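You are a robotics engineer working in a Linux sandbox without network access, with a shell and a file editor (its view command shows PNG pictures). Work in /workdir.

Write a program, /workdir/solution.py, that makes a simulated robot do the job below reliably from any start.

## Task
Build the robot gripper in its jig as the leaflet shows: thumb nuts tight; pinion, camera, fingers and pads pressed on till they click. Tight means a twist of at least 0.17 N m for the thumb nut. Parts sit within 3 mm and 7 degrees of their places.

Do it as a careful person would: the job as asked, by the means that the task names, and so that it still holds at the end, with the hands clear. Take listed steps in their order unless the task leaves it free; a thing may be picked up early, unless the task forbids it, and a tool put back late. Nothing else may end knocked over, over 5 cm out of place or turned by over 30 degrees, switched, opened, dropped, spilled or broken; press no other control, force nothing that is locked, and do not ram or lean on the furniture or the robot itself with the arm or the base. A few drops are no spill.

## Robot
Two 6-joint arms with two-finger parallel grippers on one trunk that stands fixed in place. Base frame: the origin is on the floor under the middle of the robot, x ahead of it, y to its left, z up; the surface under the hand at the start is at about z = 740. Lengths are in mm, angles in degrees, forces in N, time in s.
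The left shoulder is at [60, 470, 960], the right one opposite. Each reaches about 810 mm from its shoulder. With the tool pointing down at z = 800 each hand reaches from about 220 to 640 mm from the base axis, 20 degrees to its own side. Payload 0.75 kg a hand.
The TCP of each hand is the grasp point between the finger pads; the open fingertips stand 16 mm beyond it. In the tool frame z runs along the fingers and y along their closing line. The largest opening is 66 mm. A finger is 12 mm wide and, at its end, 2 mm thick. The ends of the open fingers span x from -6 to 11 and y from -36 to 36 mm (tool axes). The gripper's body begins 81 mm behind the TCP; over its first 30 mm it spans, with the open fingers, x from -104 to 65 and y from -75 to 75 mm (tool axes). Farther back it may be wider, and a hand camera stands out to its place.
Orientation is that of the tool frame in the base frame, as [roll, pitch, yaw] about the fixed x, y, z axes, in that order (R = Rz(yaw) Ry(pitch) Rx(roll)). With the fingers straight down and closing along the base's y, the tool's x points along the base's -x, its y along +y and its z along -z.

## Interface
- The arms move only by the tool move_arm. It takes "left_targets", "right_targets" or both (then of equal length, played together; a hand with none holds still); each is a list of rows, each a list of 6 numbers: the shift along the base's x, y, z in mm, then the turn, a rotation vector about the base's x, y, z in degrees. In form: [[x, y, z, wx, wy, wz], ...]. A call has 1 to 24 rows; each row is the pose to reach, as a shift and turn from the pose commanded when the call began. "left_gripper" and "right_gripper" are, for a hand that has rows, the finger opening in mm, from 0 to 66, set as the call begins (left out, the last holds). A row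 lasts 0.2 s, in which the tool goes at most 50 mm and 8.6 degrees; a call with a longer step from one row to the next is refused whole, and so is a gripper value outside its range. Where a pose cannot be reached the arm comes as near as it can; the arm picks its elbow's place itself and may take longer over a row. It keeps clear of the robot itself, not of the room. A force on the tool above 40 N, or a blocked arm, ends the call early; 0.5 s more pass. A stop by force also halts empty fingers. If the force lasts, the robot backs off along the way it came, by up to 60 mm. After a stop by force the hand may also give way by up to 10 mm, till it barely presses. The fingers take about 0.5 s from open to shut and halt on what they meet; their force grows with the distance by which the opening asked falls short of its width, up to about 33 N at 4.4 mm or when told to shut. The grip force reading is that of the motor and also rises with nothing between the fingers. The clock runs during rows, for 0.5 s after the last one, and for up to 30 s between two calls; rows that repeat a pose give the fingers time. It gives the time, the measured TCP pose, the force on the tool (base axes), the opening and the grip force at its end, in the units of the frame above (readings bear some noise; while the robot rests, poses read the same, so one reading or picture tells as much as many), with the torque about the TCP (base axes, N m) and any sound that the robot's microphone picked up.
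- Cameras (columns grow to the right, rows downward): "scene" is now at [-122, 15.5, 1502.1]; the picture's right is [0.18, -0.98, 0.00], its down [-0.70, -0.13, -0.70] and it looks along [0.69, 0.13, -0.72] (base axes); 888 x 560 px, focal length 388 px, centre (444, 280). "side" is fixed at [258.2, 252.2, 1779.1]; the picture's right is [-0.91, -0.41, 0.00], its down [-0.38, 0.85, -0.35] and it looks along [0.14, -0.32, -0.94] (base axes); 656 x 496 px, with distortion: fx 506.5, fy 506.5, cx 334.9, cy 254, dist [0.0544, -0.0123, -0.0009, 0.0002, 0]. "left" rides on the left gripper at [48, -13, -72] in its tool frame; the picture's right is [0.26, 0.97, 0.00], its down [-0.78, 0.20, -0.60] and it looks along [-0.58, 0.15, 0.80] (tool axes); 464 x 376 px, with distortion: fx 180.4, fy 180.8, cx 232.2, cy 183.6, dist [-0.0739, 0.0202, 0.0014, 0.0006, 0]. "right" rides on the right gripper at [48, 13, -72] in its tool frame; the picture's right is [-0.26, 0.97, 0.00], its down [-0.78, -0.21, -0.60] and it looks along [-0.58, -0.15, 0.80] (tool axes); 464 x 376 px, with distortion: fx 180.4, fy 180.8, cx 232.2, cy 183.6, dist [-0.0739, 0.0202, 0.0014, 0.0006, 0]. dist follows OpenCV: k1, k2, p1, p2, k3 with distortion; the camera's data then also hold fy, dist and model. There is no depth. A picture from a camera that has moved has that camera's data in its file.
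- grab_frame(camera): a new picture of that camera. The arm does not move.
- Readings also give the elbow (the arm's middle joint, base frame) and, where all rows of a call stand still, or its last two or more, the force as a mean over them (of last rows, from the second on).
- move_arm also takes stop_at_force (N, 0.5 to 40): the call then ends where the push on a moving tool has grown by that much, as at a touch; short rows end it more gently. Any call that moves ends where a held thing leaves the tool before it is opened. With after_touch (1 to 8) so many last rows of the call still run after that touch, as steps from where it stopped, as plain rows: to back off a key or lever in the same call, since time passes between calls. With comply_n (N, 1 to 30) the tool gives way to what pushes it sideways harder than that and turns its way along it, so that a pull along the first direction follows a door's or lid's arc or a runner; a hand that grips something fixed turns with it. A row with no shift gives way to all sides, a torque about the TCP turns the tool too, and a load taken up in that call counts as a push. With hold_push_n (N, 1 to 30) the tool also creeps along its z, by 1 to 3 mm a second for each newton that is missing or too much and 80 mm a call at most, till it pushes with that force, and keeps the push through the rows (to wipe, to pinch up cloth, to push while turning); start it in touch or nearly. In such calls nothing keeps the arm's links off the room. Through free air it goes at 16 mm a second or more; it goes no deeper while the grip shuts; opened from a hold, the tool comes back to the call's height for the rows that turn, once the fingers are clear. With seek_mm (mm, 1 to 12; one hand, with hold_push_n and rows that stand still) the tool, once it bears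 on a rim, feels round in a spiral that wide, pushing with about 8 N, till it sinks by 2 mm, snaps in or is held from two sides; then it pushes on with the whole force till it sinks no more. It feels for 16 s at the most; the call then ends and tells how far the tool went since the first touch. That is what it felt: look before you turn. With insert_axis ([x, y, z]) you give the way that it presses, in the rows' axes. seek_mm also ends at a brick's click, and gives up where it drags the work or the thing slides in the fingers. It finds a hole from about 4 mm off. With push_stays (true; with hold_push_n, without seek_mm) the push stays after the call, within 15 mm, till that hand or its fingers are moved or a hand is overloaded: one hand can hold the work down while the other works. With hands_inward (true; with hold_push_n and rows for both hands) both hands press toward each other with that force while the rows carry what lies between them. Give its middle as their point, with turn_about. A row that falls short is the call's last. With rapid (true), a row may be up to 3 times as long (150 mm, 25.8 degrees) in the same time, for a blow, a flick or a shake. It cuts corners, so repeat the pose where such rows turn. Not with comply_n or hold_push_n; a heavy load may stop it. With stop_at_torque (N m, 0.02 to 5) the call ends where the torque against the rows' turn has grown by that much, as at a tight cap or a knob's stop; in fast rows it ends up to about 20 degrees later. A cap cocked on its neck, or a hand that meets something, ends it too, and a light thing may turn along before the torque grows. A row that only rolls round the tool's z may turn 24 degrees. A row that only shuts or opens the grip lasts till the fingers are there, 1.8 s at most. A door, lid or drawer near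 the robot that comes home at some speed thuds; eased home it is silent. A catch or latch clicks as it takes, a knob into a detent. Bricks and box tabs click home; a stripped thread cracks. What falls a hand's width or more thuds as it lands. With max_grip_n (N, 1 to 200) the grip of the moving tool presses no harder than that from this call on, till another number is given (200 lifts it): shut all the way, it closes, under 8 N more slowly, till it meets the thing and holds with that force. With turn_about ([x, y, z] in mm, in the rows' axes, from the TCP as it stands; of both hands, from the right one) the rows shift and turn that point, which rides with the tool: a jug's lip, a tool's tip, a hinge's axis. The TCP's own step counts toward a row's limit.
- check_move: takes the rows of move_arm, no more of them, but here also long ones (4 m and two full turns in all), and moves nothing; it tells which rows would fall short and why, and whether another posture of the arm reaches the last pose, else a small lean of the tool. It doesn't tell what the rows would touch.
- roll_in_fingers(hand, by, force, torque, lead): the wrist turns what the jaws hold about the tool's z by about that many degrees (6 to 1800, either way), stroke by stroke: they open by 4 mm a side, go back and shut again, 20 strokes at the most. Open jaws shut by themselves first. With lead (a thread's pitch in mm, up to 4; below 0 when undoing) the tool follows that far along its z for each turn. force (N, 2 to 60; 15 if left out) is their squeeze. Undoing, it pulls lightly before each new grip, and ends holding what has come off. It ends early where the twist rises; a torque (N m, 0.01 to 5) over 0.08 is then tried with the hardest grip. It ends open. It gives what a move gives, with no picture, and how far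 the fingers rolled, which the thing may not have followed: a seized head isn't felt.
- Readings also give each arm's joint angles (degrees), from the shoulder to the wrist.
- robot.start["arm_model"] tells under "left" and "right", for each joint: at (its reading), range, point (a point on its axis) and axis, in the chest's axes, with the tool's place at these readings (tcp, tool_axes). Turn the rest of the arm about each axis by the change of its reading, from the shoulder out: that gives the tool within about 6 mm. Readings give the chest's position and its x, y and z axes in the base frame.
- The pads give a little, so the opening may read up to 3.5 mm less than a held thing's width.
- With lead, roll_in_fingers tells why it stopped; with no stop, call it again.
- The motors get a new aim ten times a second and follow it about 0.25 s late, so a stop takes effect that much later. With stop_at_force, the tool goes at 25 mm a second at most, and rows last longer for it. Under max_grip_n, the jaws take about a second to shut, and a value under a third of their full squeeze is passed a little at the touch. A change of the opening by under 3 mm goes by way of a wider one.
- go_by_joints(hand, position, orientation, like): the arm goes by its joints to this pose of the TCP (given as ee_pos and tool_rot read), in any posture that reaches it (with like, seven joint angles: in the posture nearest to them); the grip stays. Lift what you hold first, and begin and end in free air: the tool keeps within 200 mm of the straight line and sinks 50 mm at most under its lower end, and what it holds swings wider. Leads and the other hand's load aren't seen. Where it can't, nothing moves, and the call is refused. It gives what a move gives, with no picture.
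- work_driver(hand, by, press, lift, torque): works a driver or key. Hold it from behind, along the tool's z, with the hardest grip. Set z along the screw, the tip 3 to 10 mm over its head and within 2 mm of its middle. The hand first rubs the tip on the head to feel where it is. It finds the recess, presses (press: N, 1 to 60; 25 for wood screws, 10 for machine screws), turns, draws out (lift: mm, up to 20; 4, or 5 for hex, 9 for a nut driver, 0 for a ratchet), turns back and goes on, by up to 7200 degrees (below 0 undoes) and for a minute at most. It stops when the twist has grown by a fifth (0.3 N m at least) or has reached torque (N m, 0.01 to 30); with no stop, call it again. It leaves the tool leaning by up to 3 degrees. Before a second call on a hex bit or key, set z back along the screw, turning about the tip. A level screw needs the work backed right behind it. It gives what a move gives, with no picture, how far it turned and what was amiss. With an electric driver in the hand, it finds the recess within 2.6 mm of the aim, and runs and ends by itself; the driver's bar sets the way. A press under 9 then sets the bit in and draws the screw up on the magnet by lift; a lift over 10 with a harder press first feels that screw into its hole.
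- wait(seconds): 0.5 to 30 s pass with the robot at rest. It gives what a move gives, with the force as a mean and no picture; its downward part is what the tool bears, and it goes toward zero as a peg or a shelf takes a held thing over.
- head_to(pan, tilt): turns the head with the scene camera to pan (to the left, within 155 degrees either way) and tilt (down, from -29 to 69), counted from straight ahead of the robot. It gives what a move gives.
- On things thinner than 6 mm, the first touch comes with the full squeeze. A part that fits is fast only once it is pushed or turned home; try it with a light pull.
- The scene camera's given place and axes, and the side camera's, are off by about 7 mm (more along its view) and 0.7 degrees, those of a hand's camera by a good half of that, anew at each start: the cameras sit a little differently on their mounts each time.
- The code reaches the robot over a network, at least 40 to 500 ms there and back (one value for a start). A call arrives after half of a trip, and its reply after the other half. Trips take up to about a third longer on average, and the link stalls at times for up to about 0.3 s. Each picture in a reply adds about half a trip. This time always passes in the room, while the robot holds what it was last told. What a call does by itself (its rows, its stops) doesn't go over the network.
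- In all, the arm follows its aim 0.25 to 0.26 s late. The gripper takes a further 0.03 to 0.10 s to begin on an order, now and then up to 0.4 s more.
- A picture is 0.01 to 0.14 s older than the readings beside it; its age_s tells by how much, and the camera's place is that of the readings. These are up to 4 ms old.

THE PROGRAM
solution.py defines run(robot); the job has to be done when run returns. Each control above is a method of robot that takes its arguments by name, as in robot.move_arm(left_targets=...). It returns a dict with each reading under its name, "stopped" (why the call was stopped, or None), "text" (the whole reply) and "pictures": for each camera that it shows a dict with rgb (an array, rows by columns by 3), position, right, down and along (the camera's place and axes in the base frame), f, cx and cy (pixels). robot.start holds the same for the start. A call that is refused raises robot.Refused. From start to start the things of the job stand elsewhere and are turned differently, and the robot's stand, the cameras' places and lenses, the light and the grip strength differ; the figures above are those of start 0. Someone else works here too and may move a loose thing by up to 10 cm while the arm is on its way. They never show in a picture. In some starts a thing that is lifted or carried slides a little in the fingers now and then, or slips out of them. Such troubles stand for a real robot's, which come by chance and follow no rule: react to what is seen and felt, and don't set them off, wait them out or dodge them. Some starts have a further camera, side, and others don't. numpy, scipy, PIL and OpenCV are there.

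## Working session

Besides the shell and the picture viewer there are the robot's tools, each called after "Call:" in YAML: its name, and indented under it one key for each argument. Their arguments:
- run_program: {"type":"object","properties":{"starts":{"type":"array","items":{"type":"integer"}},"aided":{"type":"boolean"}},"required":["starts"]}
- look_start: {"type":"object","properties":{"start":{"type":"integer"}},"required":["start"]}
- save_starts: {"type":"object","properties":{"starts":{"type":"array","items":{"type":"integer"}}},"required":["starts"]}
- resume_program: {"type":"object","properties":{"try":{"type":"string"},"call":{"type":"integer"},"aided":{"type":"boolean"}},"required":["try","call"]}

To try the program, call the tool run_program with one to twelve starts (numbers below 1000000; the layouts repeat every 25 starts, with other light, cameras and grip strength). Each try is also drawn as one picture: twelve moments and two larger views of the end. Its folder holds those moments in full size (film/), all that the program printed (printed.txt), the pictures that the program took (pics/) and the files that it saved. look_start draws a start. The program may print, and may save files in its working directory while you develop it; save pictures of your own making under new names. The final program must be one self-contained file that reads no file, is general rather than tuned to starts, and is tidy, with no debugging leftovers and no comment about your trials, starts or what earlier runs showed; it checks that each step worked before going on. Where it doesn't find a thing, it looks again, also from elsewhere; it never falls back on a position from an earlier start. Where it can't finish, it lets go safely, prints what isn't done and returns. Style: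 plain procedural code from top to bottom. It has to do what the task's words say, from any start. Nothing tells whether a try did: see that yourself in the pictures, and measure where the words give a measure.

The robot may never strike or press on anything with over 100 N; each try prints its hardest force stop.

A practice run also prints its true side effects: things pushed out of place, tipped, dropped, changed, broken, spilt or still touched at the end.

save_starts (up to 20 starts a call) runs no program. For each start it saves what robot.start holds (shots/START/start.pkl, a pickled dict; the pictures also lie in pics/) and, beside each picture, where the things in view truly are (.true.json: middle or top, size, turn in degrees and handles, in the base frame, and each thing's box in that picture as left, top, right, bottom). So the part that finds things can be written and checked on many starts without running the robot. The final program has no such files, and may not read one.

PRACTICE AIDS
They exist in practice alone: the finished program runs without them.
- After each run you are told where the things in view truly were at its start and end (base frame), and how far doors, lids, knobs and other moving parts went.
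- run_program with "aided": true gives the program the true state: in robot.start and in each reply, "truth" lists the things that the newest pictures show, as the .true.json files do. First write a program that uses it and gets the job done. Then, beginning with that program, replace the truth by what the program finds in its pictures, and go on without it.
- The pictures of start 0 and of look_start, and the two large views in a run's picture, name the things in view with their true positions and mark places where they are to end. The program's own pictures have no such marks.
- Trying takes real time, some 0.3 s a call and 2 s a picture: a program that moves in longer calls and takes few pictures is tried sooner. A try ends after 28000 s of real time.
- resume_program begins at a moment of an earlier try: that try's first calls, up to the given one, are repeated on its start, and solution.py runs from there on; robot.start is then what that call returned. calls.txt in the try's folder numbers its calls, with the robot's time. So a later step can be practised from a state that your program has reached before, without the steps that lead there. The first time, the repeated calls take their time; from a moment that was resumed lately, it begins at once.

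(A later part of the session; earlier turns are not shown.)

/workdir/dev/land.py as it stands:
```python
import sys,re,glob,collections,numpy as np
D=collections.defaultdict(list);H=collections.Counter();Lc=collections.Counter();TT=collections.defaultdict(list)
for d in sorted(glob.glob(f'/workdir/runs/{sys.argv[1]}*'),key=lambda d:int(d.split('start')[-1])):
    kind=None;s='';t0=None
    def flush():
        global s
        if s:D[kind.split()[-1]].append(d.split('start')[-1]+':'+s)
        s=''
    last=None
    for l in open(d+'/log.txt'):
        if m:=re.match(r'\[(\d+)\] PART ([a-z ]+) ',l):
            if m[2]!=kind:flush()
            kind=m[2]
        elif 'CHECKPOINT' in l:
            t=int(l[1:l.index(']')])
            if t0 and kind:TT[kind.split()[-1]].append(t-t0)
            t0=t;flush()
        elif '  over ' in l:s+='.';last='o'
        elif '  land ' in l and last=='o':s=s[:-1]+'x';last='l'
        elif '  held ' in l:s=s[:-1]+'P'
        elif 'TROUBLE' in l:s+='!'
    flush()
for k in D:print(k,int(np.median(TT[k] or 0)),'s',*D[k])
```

```bash
cd /workdir; wc -l dev/src/*; ls runs | tail -15
```

```text
   220 dev/src/a_geom.py
   138 dev/src/b_shapes.py
   174 dev/src/c_vision.py
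   193 dev/src/d_world.py
   212 dev/src/e_arms.py
    99 dev/src/f_look.py
   190 dev/src/g_find.py
   326 dev/src/h_plan.py
   501 dev/src/i_work.py
   187 dev/src/j_main.py
  2240 total
031_start45
031_start46
031_start8
032_start2
032_start29
032_start32
032_start34
032_start38
032_start40
032_start41
032_start42
032_start43
032_start44
032_start47
032_start50
```

```bash
cd /workdir; python dev/land.py 032; grep TROUBLE runs/032_start*/log.txt | cut -c1-200
```

```text
battery 122 s 2:!..P 32:...P 34:...P 38:.P 40:..xP 41:P 42:P 43:P 44:.P 47:P 50:P
controller 92 s 2:P 32:..P 34:...P 38:P 40:.P 41:P 42:P 43:P 44:P 47:.P 50:.P
servo 85 s 2:...P 32:.P 34:...x.P 38:P 40:!...P 41:P 42:.P 43:P 44:P 47:P 50:P
deck 98 s 2:..P 32:...P 34:..P 38:P 40:....PPPP..PPPx!..P.P.PPPPP.x!!!!!!!!!!! 41:..P 42:P 43:P 44:P 47:.P 50:!.P
pinion 77 s 2:..P 32:..P 34:P 38:P 41:P 42:P 43:P 44:P 47:x.P 50:.P
rack 118 s 2:P 2:P 32:P 32:..P 34:..P 34:.P 38:...P 38:...P! 41:..P 41:..P 42:..P 42:.P 43:..P 43:.xP 43:..........P....P...P!....................!.............x....x.!.x..P 44:P 44:.....x..x..x.P 47:....P 47:.x..x.xP 50:.P 50:P
spacer 94 s 2:.P 2:..P 32:P 32:P 34:.P 34:.P 38:P 38:P 41:.P 41:.P 42:P 42:.P 43:P 43:P 44:P 44:..P 47:P 47:.P 50:..P 50:P
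roller 65 s 2:...xP 2:....!!....!..x.P 32:x.P 32:x.P 34:x.xxx..xxP 34:..xxxxx.xxx!..P 38:!...P 38:.P 41:P 41:x.P 42:.xP 42:P 43:..P 43:P 43:!!......P....P.......P! 44:.P 44:..P 47:.P 47:P 50:..P 50:P
cover 115 s 2:!!!!!....x.P 32:....P 34:.P 38:..P 41:..P 42:.P 43:.P 44:xP 47:...P 50:.x.xxP
camera 73 s 2:P 32:..P 34:P 38:P 41:xP 42:.P 43:P 44:...P 47:P 50:..P
nut 483 s 2:..x..P 2:.P 32:.P 32:.xP! 34:...P 34:.P 38:P 38:P 41:.P 41:P 42:P 42:P 43:P 43:P 44:P 44:.....P 47:..P 47:P 50:.xP 50:..P
finger 116 s 2:..P 2:..P 32:P 32:P 34:..P 34:.P 38:P 38:xP 41:..P 41:.P 42:.P 42:.P 42:!! 43:xP 43:..P 44:P 44:.P 47:.x.P 47:x...P 50:.P 50:P
pad 83 s 2:P 2:x..xP 32:P 32:xP 34:P 34:P 38:.P 38:P 41:P 41:P 42:! 42:!!!!!!!!! 43:P 43:P 44:P 44:P 47:.P 47:..P 50:P 50:P
runs/032_start2/log.txt:[170] TROUBLE the battery slipped out
runs/032_start2/log.txt:[1389] TROUBLE the left arm was stopped on its way
runs/032_start2/log.txt:[1510] TROUBLE the left arm was stopped on its way
runs/032_start2/log.txt:[1623] TROUBLE the left arm was stopped on its way
runs/032_start2/log.txt:[1927] TROUBLE the left hand did not get to its place
runs/032_start2/log.txt:[1972] TROUBLE the left hand did not get to its place
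runs/032_start2/log.txt:[2023] TROUBLE the left hand did not get to its place
runs/032_start2/log.txt:[2078] TROUBLE the left hand did not get to its place
runs/032_start2/log.txt:[2132] TROUBLE the left hand did not get to its place
runs/032_start32/log.txt:[2608] TROUBLE the thumb nut is not on its stud
runs/032_start34/log.txt:[1749] TROUBLE the roller did not find its place
runs/032_start38/log.txt:[1008] TROUBLE the orange rack is off its place along the housing
runs/032_start38/log.txt:[1381] TROUBLE the roller was not gripped
runs/032_start40/log.txt:[432] TROUBLE the servo slipped out
runs/032_start40/log.txt:[1098] TROUBLE the deck did not find its place
runs/032_start40/log.txt:[1644] TROUBLE the deck did not find its place
runs/032_start40/log.txt:[1811] TROUBLE the deck is nowhere to be seen
runs/032_start40/log.txt:[2003] TROUBLE the deck is nowhere to be seen
runs/032_start40/log.txt:[2235] TROUBLE the deck is nowhere to be seen
runs/032_start40/log.txt:[2425] TROUBLE the deck is nowhere to be seen
runs/032_start40/log.txt:[2623] TROUBLE the deck is nowhere to be seen
runs/032_start40/log.txt:[2818] TROUBLE the deck is nowhere to be seen
runs/032_start40/log.txt:[3010] TROUBLE the deck is nowhere to be seen
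runs/032_start40/log.txt:[3205] TROUBLE the deck is nowhere to be seen
runs/032_start40/log.txt:[3399] TROUBLE the deck is nowhere to be seen
runs/032_start40/log.txt:[3593] TROUBLE the deck is nowhere to be seen
runs/032_start42/log.txt:[2765] TROUBLE the blue pad is nowhere to be seen
runs/032_start42/log.txt:[2964] TROUBLE the blue pad is nowhere to be seen
runs/032_start42/log.txt:[3152] TROUBLE no grip brings the blue pad to its place
runs/032_start42/log.txt:[3171] TROUBLE no grip brings the blue pad to its place
runs/032_start42/log.txt:[3191] TROUBLE no grip brings the blue pad to its place
runs/032_start42/log.txt:[3211] TROUBLE no grip brings the blue pad to its place
runs/032_start42/log.txt:[3230] TROUBLE no grip brings the blue pad to its place
runs/032_start42/log.txt:[3250] TROUBLE no grip brings the blue pad to its place
runs/032_start42/log.txt:[3270] TROUBLE no grip brings the blue pad to its place
runs/032_start42/log.txt:[3289] TROUBLE no grip brings the blue pad to its place
runs/032_start42/log.txt:[3309] TROUBLE no grip brings the blue pad to its place
runs/032_start42/log.txt:[3328] TROUBLE no grip brings the blue pad to its place
runs/032_start43/log.txt:[1160] TROUBLE the left arm was stopped on its way
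runs/032_start43/log.txt:[1298] TROUBLE the orange rack is not in its seat
runs/032_start43/log.txt:[1553] TROUBLE the orange rack did not find its place
runs/032_start43/log.txt:[1852] TROUBLE the orange rack did not find its place
runs/032_start43/log.txt:[2172] TROUBLE the orange rack did not find its place
runs/032_start43/log.txt:[2527] TROUBLE the orange rack did not find its place
runs/032_start50/log.txt:[594] TROUBLE the deck slipped out
```

```bash
cd /workdir; cat dev/src/g_find.py dev/src/j_main.py
```

```text
# ---------------------------------------------------------------- finding parts by colour and shape

def tints(view):
    """Each pixel's red against green and green against blue, and its brightness, as logarithms."""
    red, green, blue = np.log(view.soft + 8).transpose(2, 0, 1)
    return np.dstack([red - green, green - blue]), green


def table_tint(view):
    pixels = np.mgrid[5:view.rgb.shape[1]:8, 5:view.rgb.shape[0]:8].reshape(2, -1).T
    spots = on_level(view, pixels, TABLE)
    shown = on_table(spots, 50) & unhidden(view, spots, [arm.tool for arm in world.arms])
    return np.median(tints(view)[0][pixels[shown, 1], pixels[shown, 0]], 0)


def on_table(points, margin=0.0):
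    """Whether points lie over the part of the table that is in front of the leaflet."""
    ahead, aside, _ = (points - world.jig.T[:3, 3]).T
    return (ahead > margin - 330) & (ahead < np.where(abs(aside) > 300, 300, 190) - margin) & (abs(aside) < 610 - margin)


def colours(view):
    """For each stuff, the pixels that may show it."""
    if view.colours is None:
        tint, light = tints(view)
        u, w = (tint - view.camera.tint).transpose(2, 0, 1)
        hue, strength = np.arctan2(w, u) / DEG, np.hypot(u, w)
        warmth = cv2.GaussianBlur(u + w, (0, 0), 0.9)
        table = ((abs(warmth) < 0.05) & (strength < 0.15)) * np.exp(light - 5) + 1e-4
        dark = light < cv2.blur(light * table, (51, 51)) / cv2.blur(table, (51, 51)) - 0.52
        found = {name: (hue > low) & (hue < high) & (strength > least) for name, low, high, least in (
            ("red", -15, 24, 0.33), ("orange", 24, 58, 0.38), ("brass", 60, 100, 0.36),
            ("green", 105, 175, 0.2), ("blue", -165, -100, 0.2))}
        vivid = cv2.dilate((strength > 0.33).astype(np.uint8), np.ones((5, 5))) > 0
        pale = (warmth > 0.065) & ~vivid & ~dark
        bores = dark & (cv2.blur(pale.astype(np.float32), (15, 15)) > 0.3)
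        view.colours = dict(found, yellow=found["brass"], black=dark & (strength < 0.3) & ~found["green"],
                            white=pale, steel=pale | bores)
    return view.colours


def stuffs_of(kind):
    return {solid[0] for solid in shape_of(kind).solids}


def colour_mask(view, kind):
    return np.any([colours(view)[stuff] for stuff in stuffs_of(kind)], 0).astype(np.uint8)


def paint(view, shape, T, canvas=None, corner=(0, 0)):
    """Fills the pixels that a shape covers. Of steel only the top counts, as its sides mirror the table."""
    canvas = np.zeros(view.rgb.shape[:2], np.uint8) if canvas is None else canvas
    points = apply(T, shape.probes)
    if shape.solids[0][0] == "steel":
        points[:, 2] = np.maximum(points[:, 2], points[shape.members[0], 2].max() - 2)
    pixels = np.rint((project(view, points)[0] - corner) * 8).astype(np.int32)
    for members in shape.members:
        cv2.fillConvexPoly(canvas, cv2.convexHull(pixels[members]), 1, cv2.LINE_8, 3)
    return canvas


def grown(mask, pixels):
    return cv2.dilate(mask, cv2.getStructuringElement(cv2.MORPH_ELLIPSE, (2 * pixels + 1,) * 2))


def keep_view(view):
    """Ties a picture to the camera's present pose, and notes which pixels the robot hides."""
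    covered = None
    for body in solid_bodies():
        if body.shape.solids[0][0] == "robot" and body.parent is not view.camera.parent:
            if project(view, apply(body.T, body.shape.middle))[1] > 20:
                covered = paint(view, body.shape, body.T, covered)
    view.open = 1 - grown(covered, 3)
    view.camera = Record(T=view.T, J=0, parent=world.table, tint=view.camera.tint)
    return view


def overlap(view, kind, T):
    """How well a part at a pose fills a patch of its colour, from 0 to 1, and how many of its pixels show."""
    shape = shape_of(kind)
    pixels, depth = project(view, apply(T, shape.corners))
    if in_picture(view, pixels).mean() < 0.6 or depth.min() < 20:
        return 0.0, 0
    (left, top), (right, bottom) = np.maximum(pixels.min(0) - 6, 0).astype(int), (pixels.max(0) + 7).astype(int)
    window = np.s_[top:bottom, left:right]
    mask, shown = colour_mask(view, kind)[window], view.open[window]
    whole = paint(view, shape, T, np.zeros_like(mask), (left, top))
    inside, around = whole & shown, (grown(whole, 3) - grown(whole, 1)) & shown
    if inside.sum() < 0.6 * whole.sum() or not around.any():
        return 0.0, 0
    return mask[inside > 0].mean() * (1 - mask[around > 0].mean()), int(inside.sum())


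def floor_under(view, pixel):
    """The height of the table or of the work where a pixel looks."""
    eye, spot = view.T[:3, 3], on_level(view, pixel, TABLE)
    share = min(cast(body.shape, body.T, eye, spot)[0][0] for body in solid_bodies() if body.built)
    return eye[2] + min(share, 1) * (TABLE - eye[2])


def guesses_in(view, kind, rests):
    """Poses at which a part would cover one of the patches of its colour."""
    shape, mask = shape_of(kind), colour_mask(view, kind) & view.open
    _, _, stats, centres = cv2.connectedComponentsWithStats(cv2.morphologyEx(mask, cv2.MORPH_CLOSE, np.ones((2, 2))))
    for area, centre, rest in ((a, c, r) for a, c in zip(stats[1:, 4], centres[1:] - 0.5) if a > 20 for r in rests):
        floor = floor_under(view, centre)
        level = floor + apply(rest, shape.middle)[2]
        spot = on_level(view, centre, level)[0]
        if not on_table(spot) or np.linalg.norm(spot - view.T[:3, 3]) > 420:
            continue
        if not 0.2 < area / (paint(view, shape, standing(*spot[:2], floor) @ rest).sum() + 1) < 2.5:
            continue
        tried = []
        for yaw in range(0, max(SYMMETRY.get(kind, 360), 1) if abs(rest[2, 2]) > 0.99 else 360, 15):
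            T = standing(*spot[:2], floor, yaw) @ rest
            for _ in range(2):
                moments = cv2.moments(paint(view, shape, T) & view.open, True)
                if moments["m00"]:
                    T[:3, 3] += spot - on_level(view, np.array([moments["m10"], moments["m01"]]) / moments["m00"], level)[0]
            tried.append((overlap(view, kind, T)[0], T))
        scores = np.array([score for score, _ in tried])
        peaks = (scores >= np.roll(scores, 1)) & (scores >= np.roll(scores, -1)) & (scores > max(scores.max() - 0.1, 0.25))
        yield from sorted(itertools.compress(tried, peaks), key=lambda guess: -guess[0])[:4]


def apart(kind, A, B):
    """The distance and the angle between two poses of a part, leaving out turns that make no difference."""
    period, middle = SYMMETRY.get(kind, 360), shape_of(kind).middle
    between = inverse(A) @ B
    return np.linalg.norm(apply(between, middle) - middle), np.hypot(tilt_of(between), period and wrap(yaw_of(between), period))


def try_guess(views, part, T):
    """Fits a part to the pictures that show it best, from a guess; gives a score from 0 to 1."""
    views = sorted((view for view in views if overlap(view, part.kind, T)[1]), key=lambda view: -overlap(view, part.kind, T)[1])[:4]
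    up = abs(T[2, :3])
    sideways = np.maximum(np.ptp(part.shape.corners, axis=0) / 14, 2.5)
    suppose(part, world.table, T, np.r_[sideways * (1 - up) + 0.7 * up, (0.3 if up[2] > 0.99 else 3) + 5 * up])
    fits = []
    for view in views:
        fits.append(observe(view, part, 0.25) or 0.0)
        loosen(part, [0.7, 0.7, 0.3, 0.1, 0.1, 0.5])
    scores, weights = np.array([overlap(view, part.kind, part.T) for view in views]).reshape(-1, 2).T
    weights = np.sqrt(weights)
    if len(views) > 2:
        weights[np.argmin(scores + fits)] *= 0.2
    return (scores + fits) @ weights / (2 * weights.sum() + 0.3 * weights.max(initial=1))


def spin_mask(part):
    """Leaves out the turn of a round part about its own axis."""
    return np.array([1, 1, 1, 1, 1, SYMMETRY.get(part.kind) != 0])


def lies_still(part, T):
    """Notes that a part rests at about this pose: flat on the table, if it is near that."""
    rests = [rest @ standing(0, 0, 0, yaw) for rest in rests_of(part.kind) for yaw in range(0, 360, SYMMETRY.get(part.kind, 360) or 2)]
    rest = max(rests, key=lambda rest: rest[2, :3] @ T[2, :3])
    if abs(T[2, 3] - rest[2, 3] - TABLE) < 4 and rest[2, :3] @ T[2, :3] > 0.99:
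        T = standing(*apply(T, part.shape.middle)[:2], TABLE, yaw_of(T @ inverse(rest))) @ rest
    up = abs(T[2, :3])
    suppose(part, world.table, T, np.r_[2 - 1.8 * up, 0.2 + 2 * up] * spin_mask(part))


def identify(views, parts, fallen=False):
    """Looks for parts in kept pictures, and marks those that it finds as known."""
    found = []
    for part in parts:
        part.known = False
    for kind, part in {part.kind: part for part in parts}.items():
        rests, tried = rests_of(kind)[:None if fallen else 1], []
        for _, T in sorted((guess for view in views for guess in guesses_in(view, kind, rests)), key=lambda guess: -guess[0]):
            fresh = all(np.any(np.array(apart(kind, T, old)) > [8, 20]) for old in tried)
            if fresh and len(tried) < (40 if fallen else 14) and has_room(part, T):
                tried.append(T)
                found.append((try_guess(views, part, T) - 0.04 * (T[2, 2] < 0.9), kind, part.T))
    for score, kind, T in sorted(found, key=lambda item: -item[0]):
        part = next((part for part in parts if part.kind == kind and not part.known), None)
        if part and score > 0.52 and has_room(part, T):
            part.known, part.score = True, score
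            lies_still(part, T)
    return found


def has_room(part, T):
    others = [body for body in solid_bodies() if body is not part and body.shape.solids[0][0] != "robot"]
    return clearance(part.shape, T, others, 0) > -2.5 and not any(
        gaps(body.shape, apply(inverse(body.T) @ T, [part.shape.middle])).min() < 0 for body in others)


# ---------------------------------------------------------------- getting ready

def find_jig():
    """Finds the jig, the one large wooden thing on the table, with the head camera."""
    for pan in (0, -20, 20, 0):
        view = snap_scene()
        red, green, blue = view.soft.transpose(2, 0, 1) + 1
        rows, columns = np.nonzero((red > 1.45 * blue) & (green > 1.2 * blue) & (red < 1.5 * green) & (red > 70))
        if len(rows):
            spots = on_level(view, np.c_[columns, rows], TABLE + 7)[:, :2]
            counts, xs, ys = np.histogram2d(*spots.T, bins=[np.arange(300, 720, 10), np.arange(-400, 400, 10)])
            ix, iy = np.unravel_index(cv2.blur(np.minimum(counts, 4), (23, 11)).argmax(), counts.shape)
            before = save_state()
            suppose(world.jig, None, standing(xs[ix] + 5, ys[iy] + 5, TABLE, -90), [15, 15, 0.3, 0.02, 0.02, 6])
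            if mean_fit([view], world.jig) + mean_fit([view], world.housing) > 1.3:
                world.leaflet.T = frame(world.jig.T[:3, 3])
                return
            load_state(before)
        take_reply(world.robot.head_to(pan=pan, tilt=50))
    raise Trouble("the jig is nowhere to be seen")


def snap_scene():
    view = make_view(world.robot.grab_frame(camera="scene")["pictures"]["scene"])
    view.camera = world.eye
    world.head.local = view.T
    refresh()
    view.T = world.eye.T
    return view


def wake_up(robot):
    world.robot, world.reply, world.heard = robot, robot.start, ""
    world.bodies, world.arms, world.cov = [], [], np.zeros((0, 0))
    for hand in SHOULDERS:
        add_arm(hand)
    world.head = add_body("head", None, np.eye(4), np.zeros(6))
    world.eye = add_body("camera", world.head, np.eye(4), [6, 6, 10, 0.6, 0.6, 0.6])
    world.table = add_body("table", None, np.eye(4), np.zeros(6))
    world.jig = add_body("jig", None, frame(PIVOT), np.zeros(6))
    world.housing = add_body("housing", world.jig, frame((0, 0, 7)), [0.2, 0.2, 0.05, 0.02, 0.02, 0.1])
    world.jig.built = world.housing.built = True
    easel = np.vstack([rect(175, 500, -330, 330, 0), rect(325, 500, -330, 330, 280)])
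    world.leaflet = Record(shape=make_shape([("paper", easel, 0.0)], spacing=100), T=frame(PIVOT), halo=0.0)
    world.trunk = Record(shape=make_shape([box("robot", -200, 182, -560, 560, 740, 837)], spacing=100), T=np.eye(4), halo=0.0)
    world.parts = []
    for kind, base, place, mouth, drop, fixing in STEPS:
        part = add_body(kind, world.table, frame(PIVOT), np.zeros(6))
        base = next(body for body in world.bodies if body.kind == base)
        part.seat = Record(base=base, local=standing(*place), mouth=mouth, drop=drop, fixing=fixing)
        part.known = part.touched = part.at_seat = part.seated = False
        world.parts.append(part)


def calibrate(arm):
    """Learns the arm's errors by looking at the jig from many sides."""
    centre = world.jig.T[:3, 3]
    heading = heading_to(arm, centre)
    for swing, lean, roll, back, height in ((0, 25, 0, 70, 150), (-45, 45, 0, 50, 140), (0, 40, 90, 20, 150),
                                            (30, 45, 170, 10, 150), (45, 45, 0, 50, 140), (0, 15, 0, 130, 130)):
        T = frame(centre + about(2, heading + swing / 2) @ [-back, 0, height], leaning(heading + swing, lean, roll))
        if within_limits(joints_for(arm, T)):
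            go(arm, [joints_for(arm, T)], 66, rest=3)
            view = snap(arm)
            observe(view, world.housing)
            observe(view, world.jig)
    arm.camera.tint = table_tint(view)
    park(arm)


def get_ready():
    for arm in world.arms:
        look(arm, arm.tool)
        go(arm, [joints_for(arm, parking(arm))], 30, 3)
        look(arm, arm.tool)
    find_jig()
    for arm in world.arms:
        calibrate(arm)
    survey(world.parts)


# ---------------------------------------------------------------- the job

PATIENCE = 9000


def feel_down(arm):
    """Lowers what a hand holds until it rests on something."""
    for _ in range(40):
        before = arm.tool.T
        glide(arm, [raised(before, -8)])
        if before[2, 3] - arm.tool.T[2, 3] < 3:
            break


def on_its_guide(part):
    sunk = lift_of(part) < part.seat.mouth - 4 and np.linalg.norm(offset(part.T, seat_pose(part))[:2]) < 5
    return part.at_seat and (sunk or part.seat.fixing == "click" and clicked())


def free_hands():
    """Sets down what a hand holds, unless its seat has taken it, and takes both hands up and away."""
    for attempt, arm in itertools.product(range(5), sorted(world.arms, key=lambda arm: arm.held is not None)):
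        with contextlib.suppress(Trouble, world.robot.Refused):
            part = arm.held
            if part and (part.seated or on_its_guide(part) or attempt == 4):
                let_go(arm, 7)
            elif part and attempt < 3:
                put_down(arm, resting_place(arm) if attempt < 2 else arm.taken_at)
            elif part:
                feel_down(arm)
                let_go(arm, 7)
            park(arm)


def make_room(part):
    """Sets aside the loose part that is nearest to this one."""
    near = [other for other in world.parts if other is not part and other.known and not other.built and not other.at_seat]
    for other in sorted(near, key=lambda other: distance(other.T, part.T))[:3]:
        with contextlib.suppress(NoGrip):
            if distance(other.T, part.T) < 110 + other.shape.radius:
                locate(other)
                hop = plan_hop(other, 0.0, part)
                pick(other, hop)
                return put_down(hop.arm, hop.goal)


def bring(part, whim):
    """Takes a part to its seat, with new grips on the way where they are needed."""
    for _ in range(7):
        try:
            hop = plan_hop(part, whim)
        except NoGrip:
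            make_room(part)
            raise
        log(' hop', hop.arm.hand, hop.width, 'lean', round(np.arccos(-hop.hold[2, 2]) / DEG), hop.last, joints_for(hop.arm, hop.start @ hop.hold).round(), joints_for(hop.arm, hop.goal @ hop.hold).round())
        pick(part, hop)
        if hop.last:
            return fit(hop.arm, part)
        put_down(hop.arm, hop.goal)
    raise Trouble(f"the {part.kind} does not come to lie well")


def build_in(part):
    """Does one part's step; after a mishap it looks again and goes on from what it finds."""
    for mishaps in itertools.count():
        part.built = part.located = False
        try:
            if part.at_seat:
                inspect(part)
            if not part.located:
                locate(part)
            if not part.seated or part.seat.fixing == "click" and not clicked():
                part.seated = False
                bring(part, 0.8 * min(mishaps, 5))
            if part.seat.fixing == "screw":
                tighten(part)
            centre_rack(part)
            part.built = True
            return
        except (Trouble, world.robot.Refused) as trouble:
            log('TROUBLE', trouble)
            free_hands()
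            if mishaps > 10 or world.reply["time_s"] > PATIENCE:
                raise


def order_of_work():
    """The leaflet's order, with a second look at the racks before they are covered and at the pads in the end."""
    cover = [part.kind for part in world.parts].index("cover")
    racks = [part for part in world.parts if part is rack_under(part)]
    return world.parts[:cover] + racks + world.parts[cover:] + world.parts[-2:]


def run(robot):
    wake_up(robot)
    try:
        get_ready()
        for part in order_of_work():
            log.step(part)
            build_in(part)
        print("The gripper is built.")
    except (Trouble, robot.Refused) as trouble:
        print(f"Stopped: {trouble}. Not done:", ", ".join(part.kind for part in world.parts if not part.built))
    free_hands()
```

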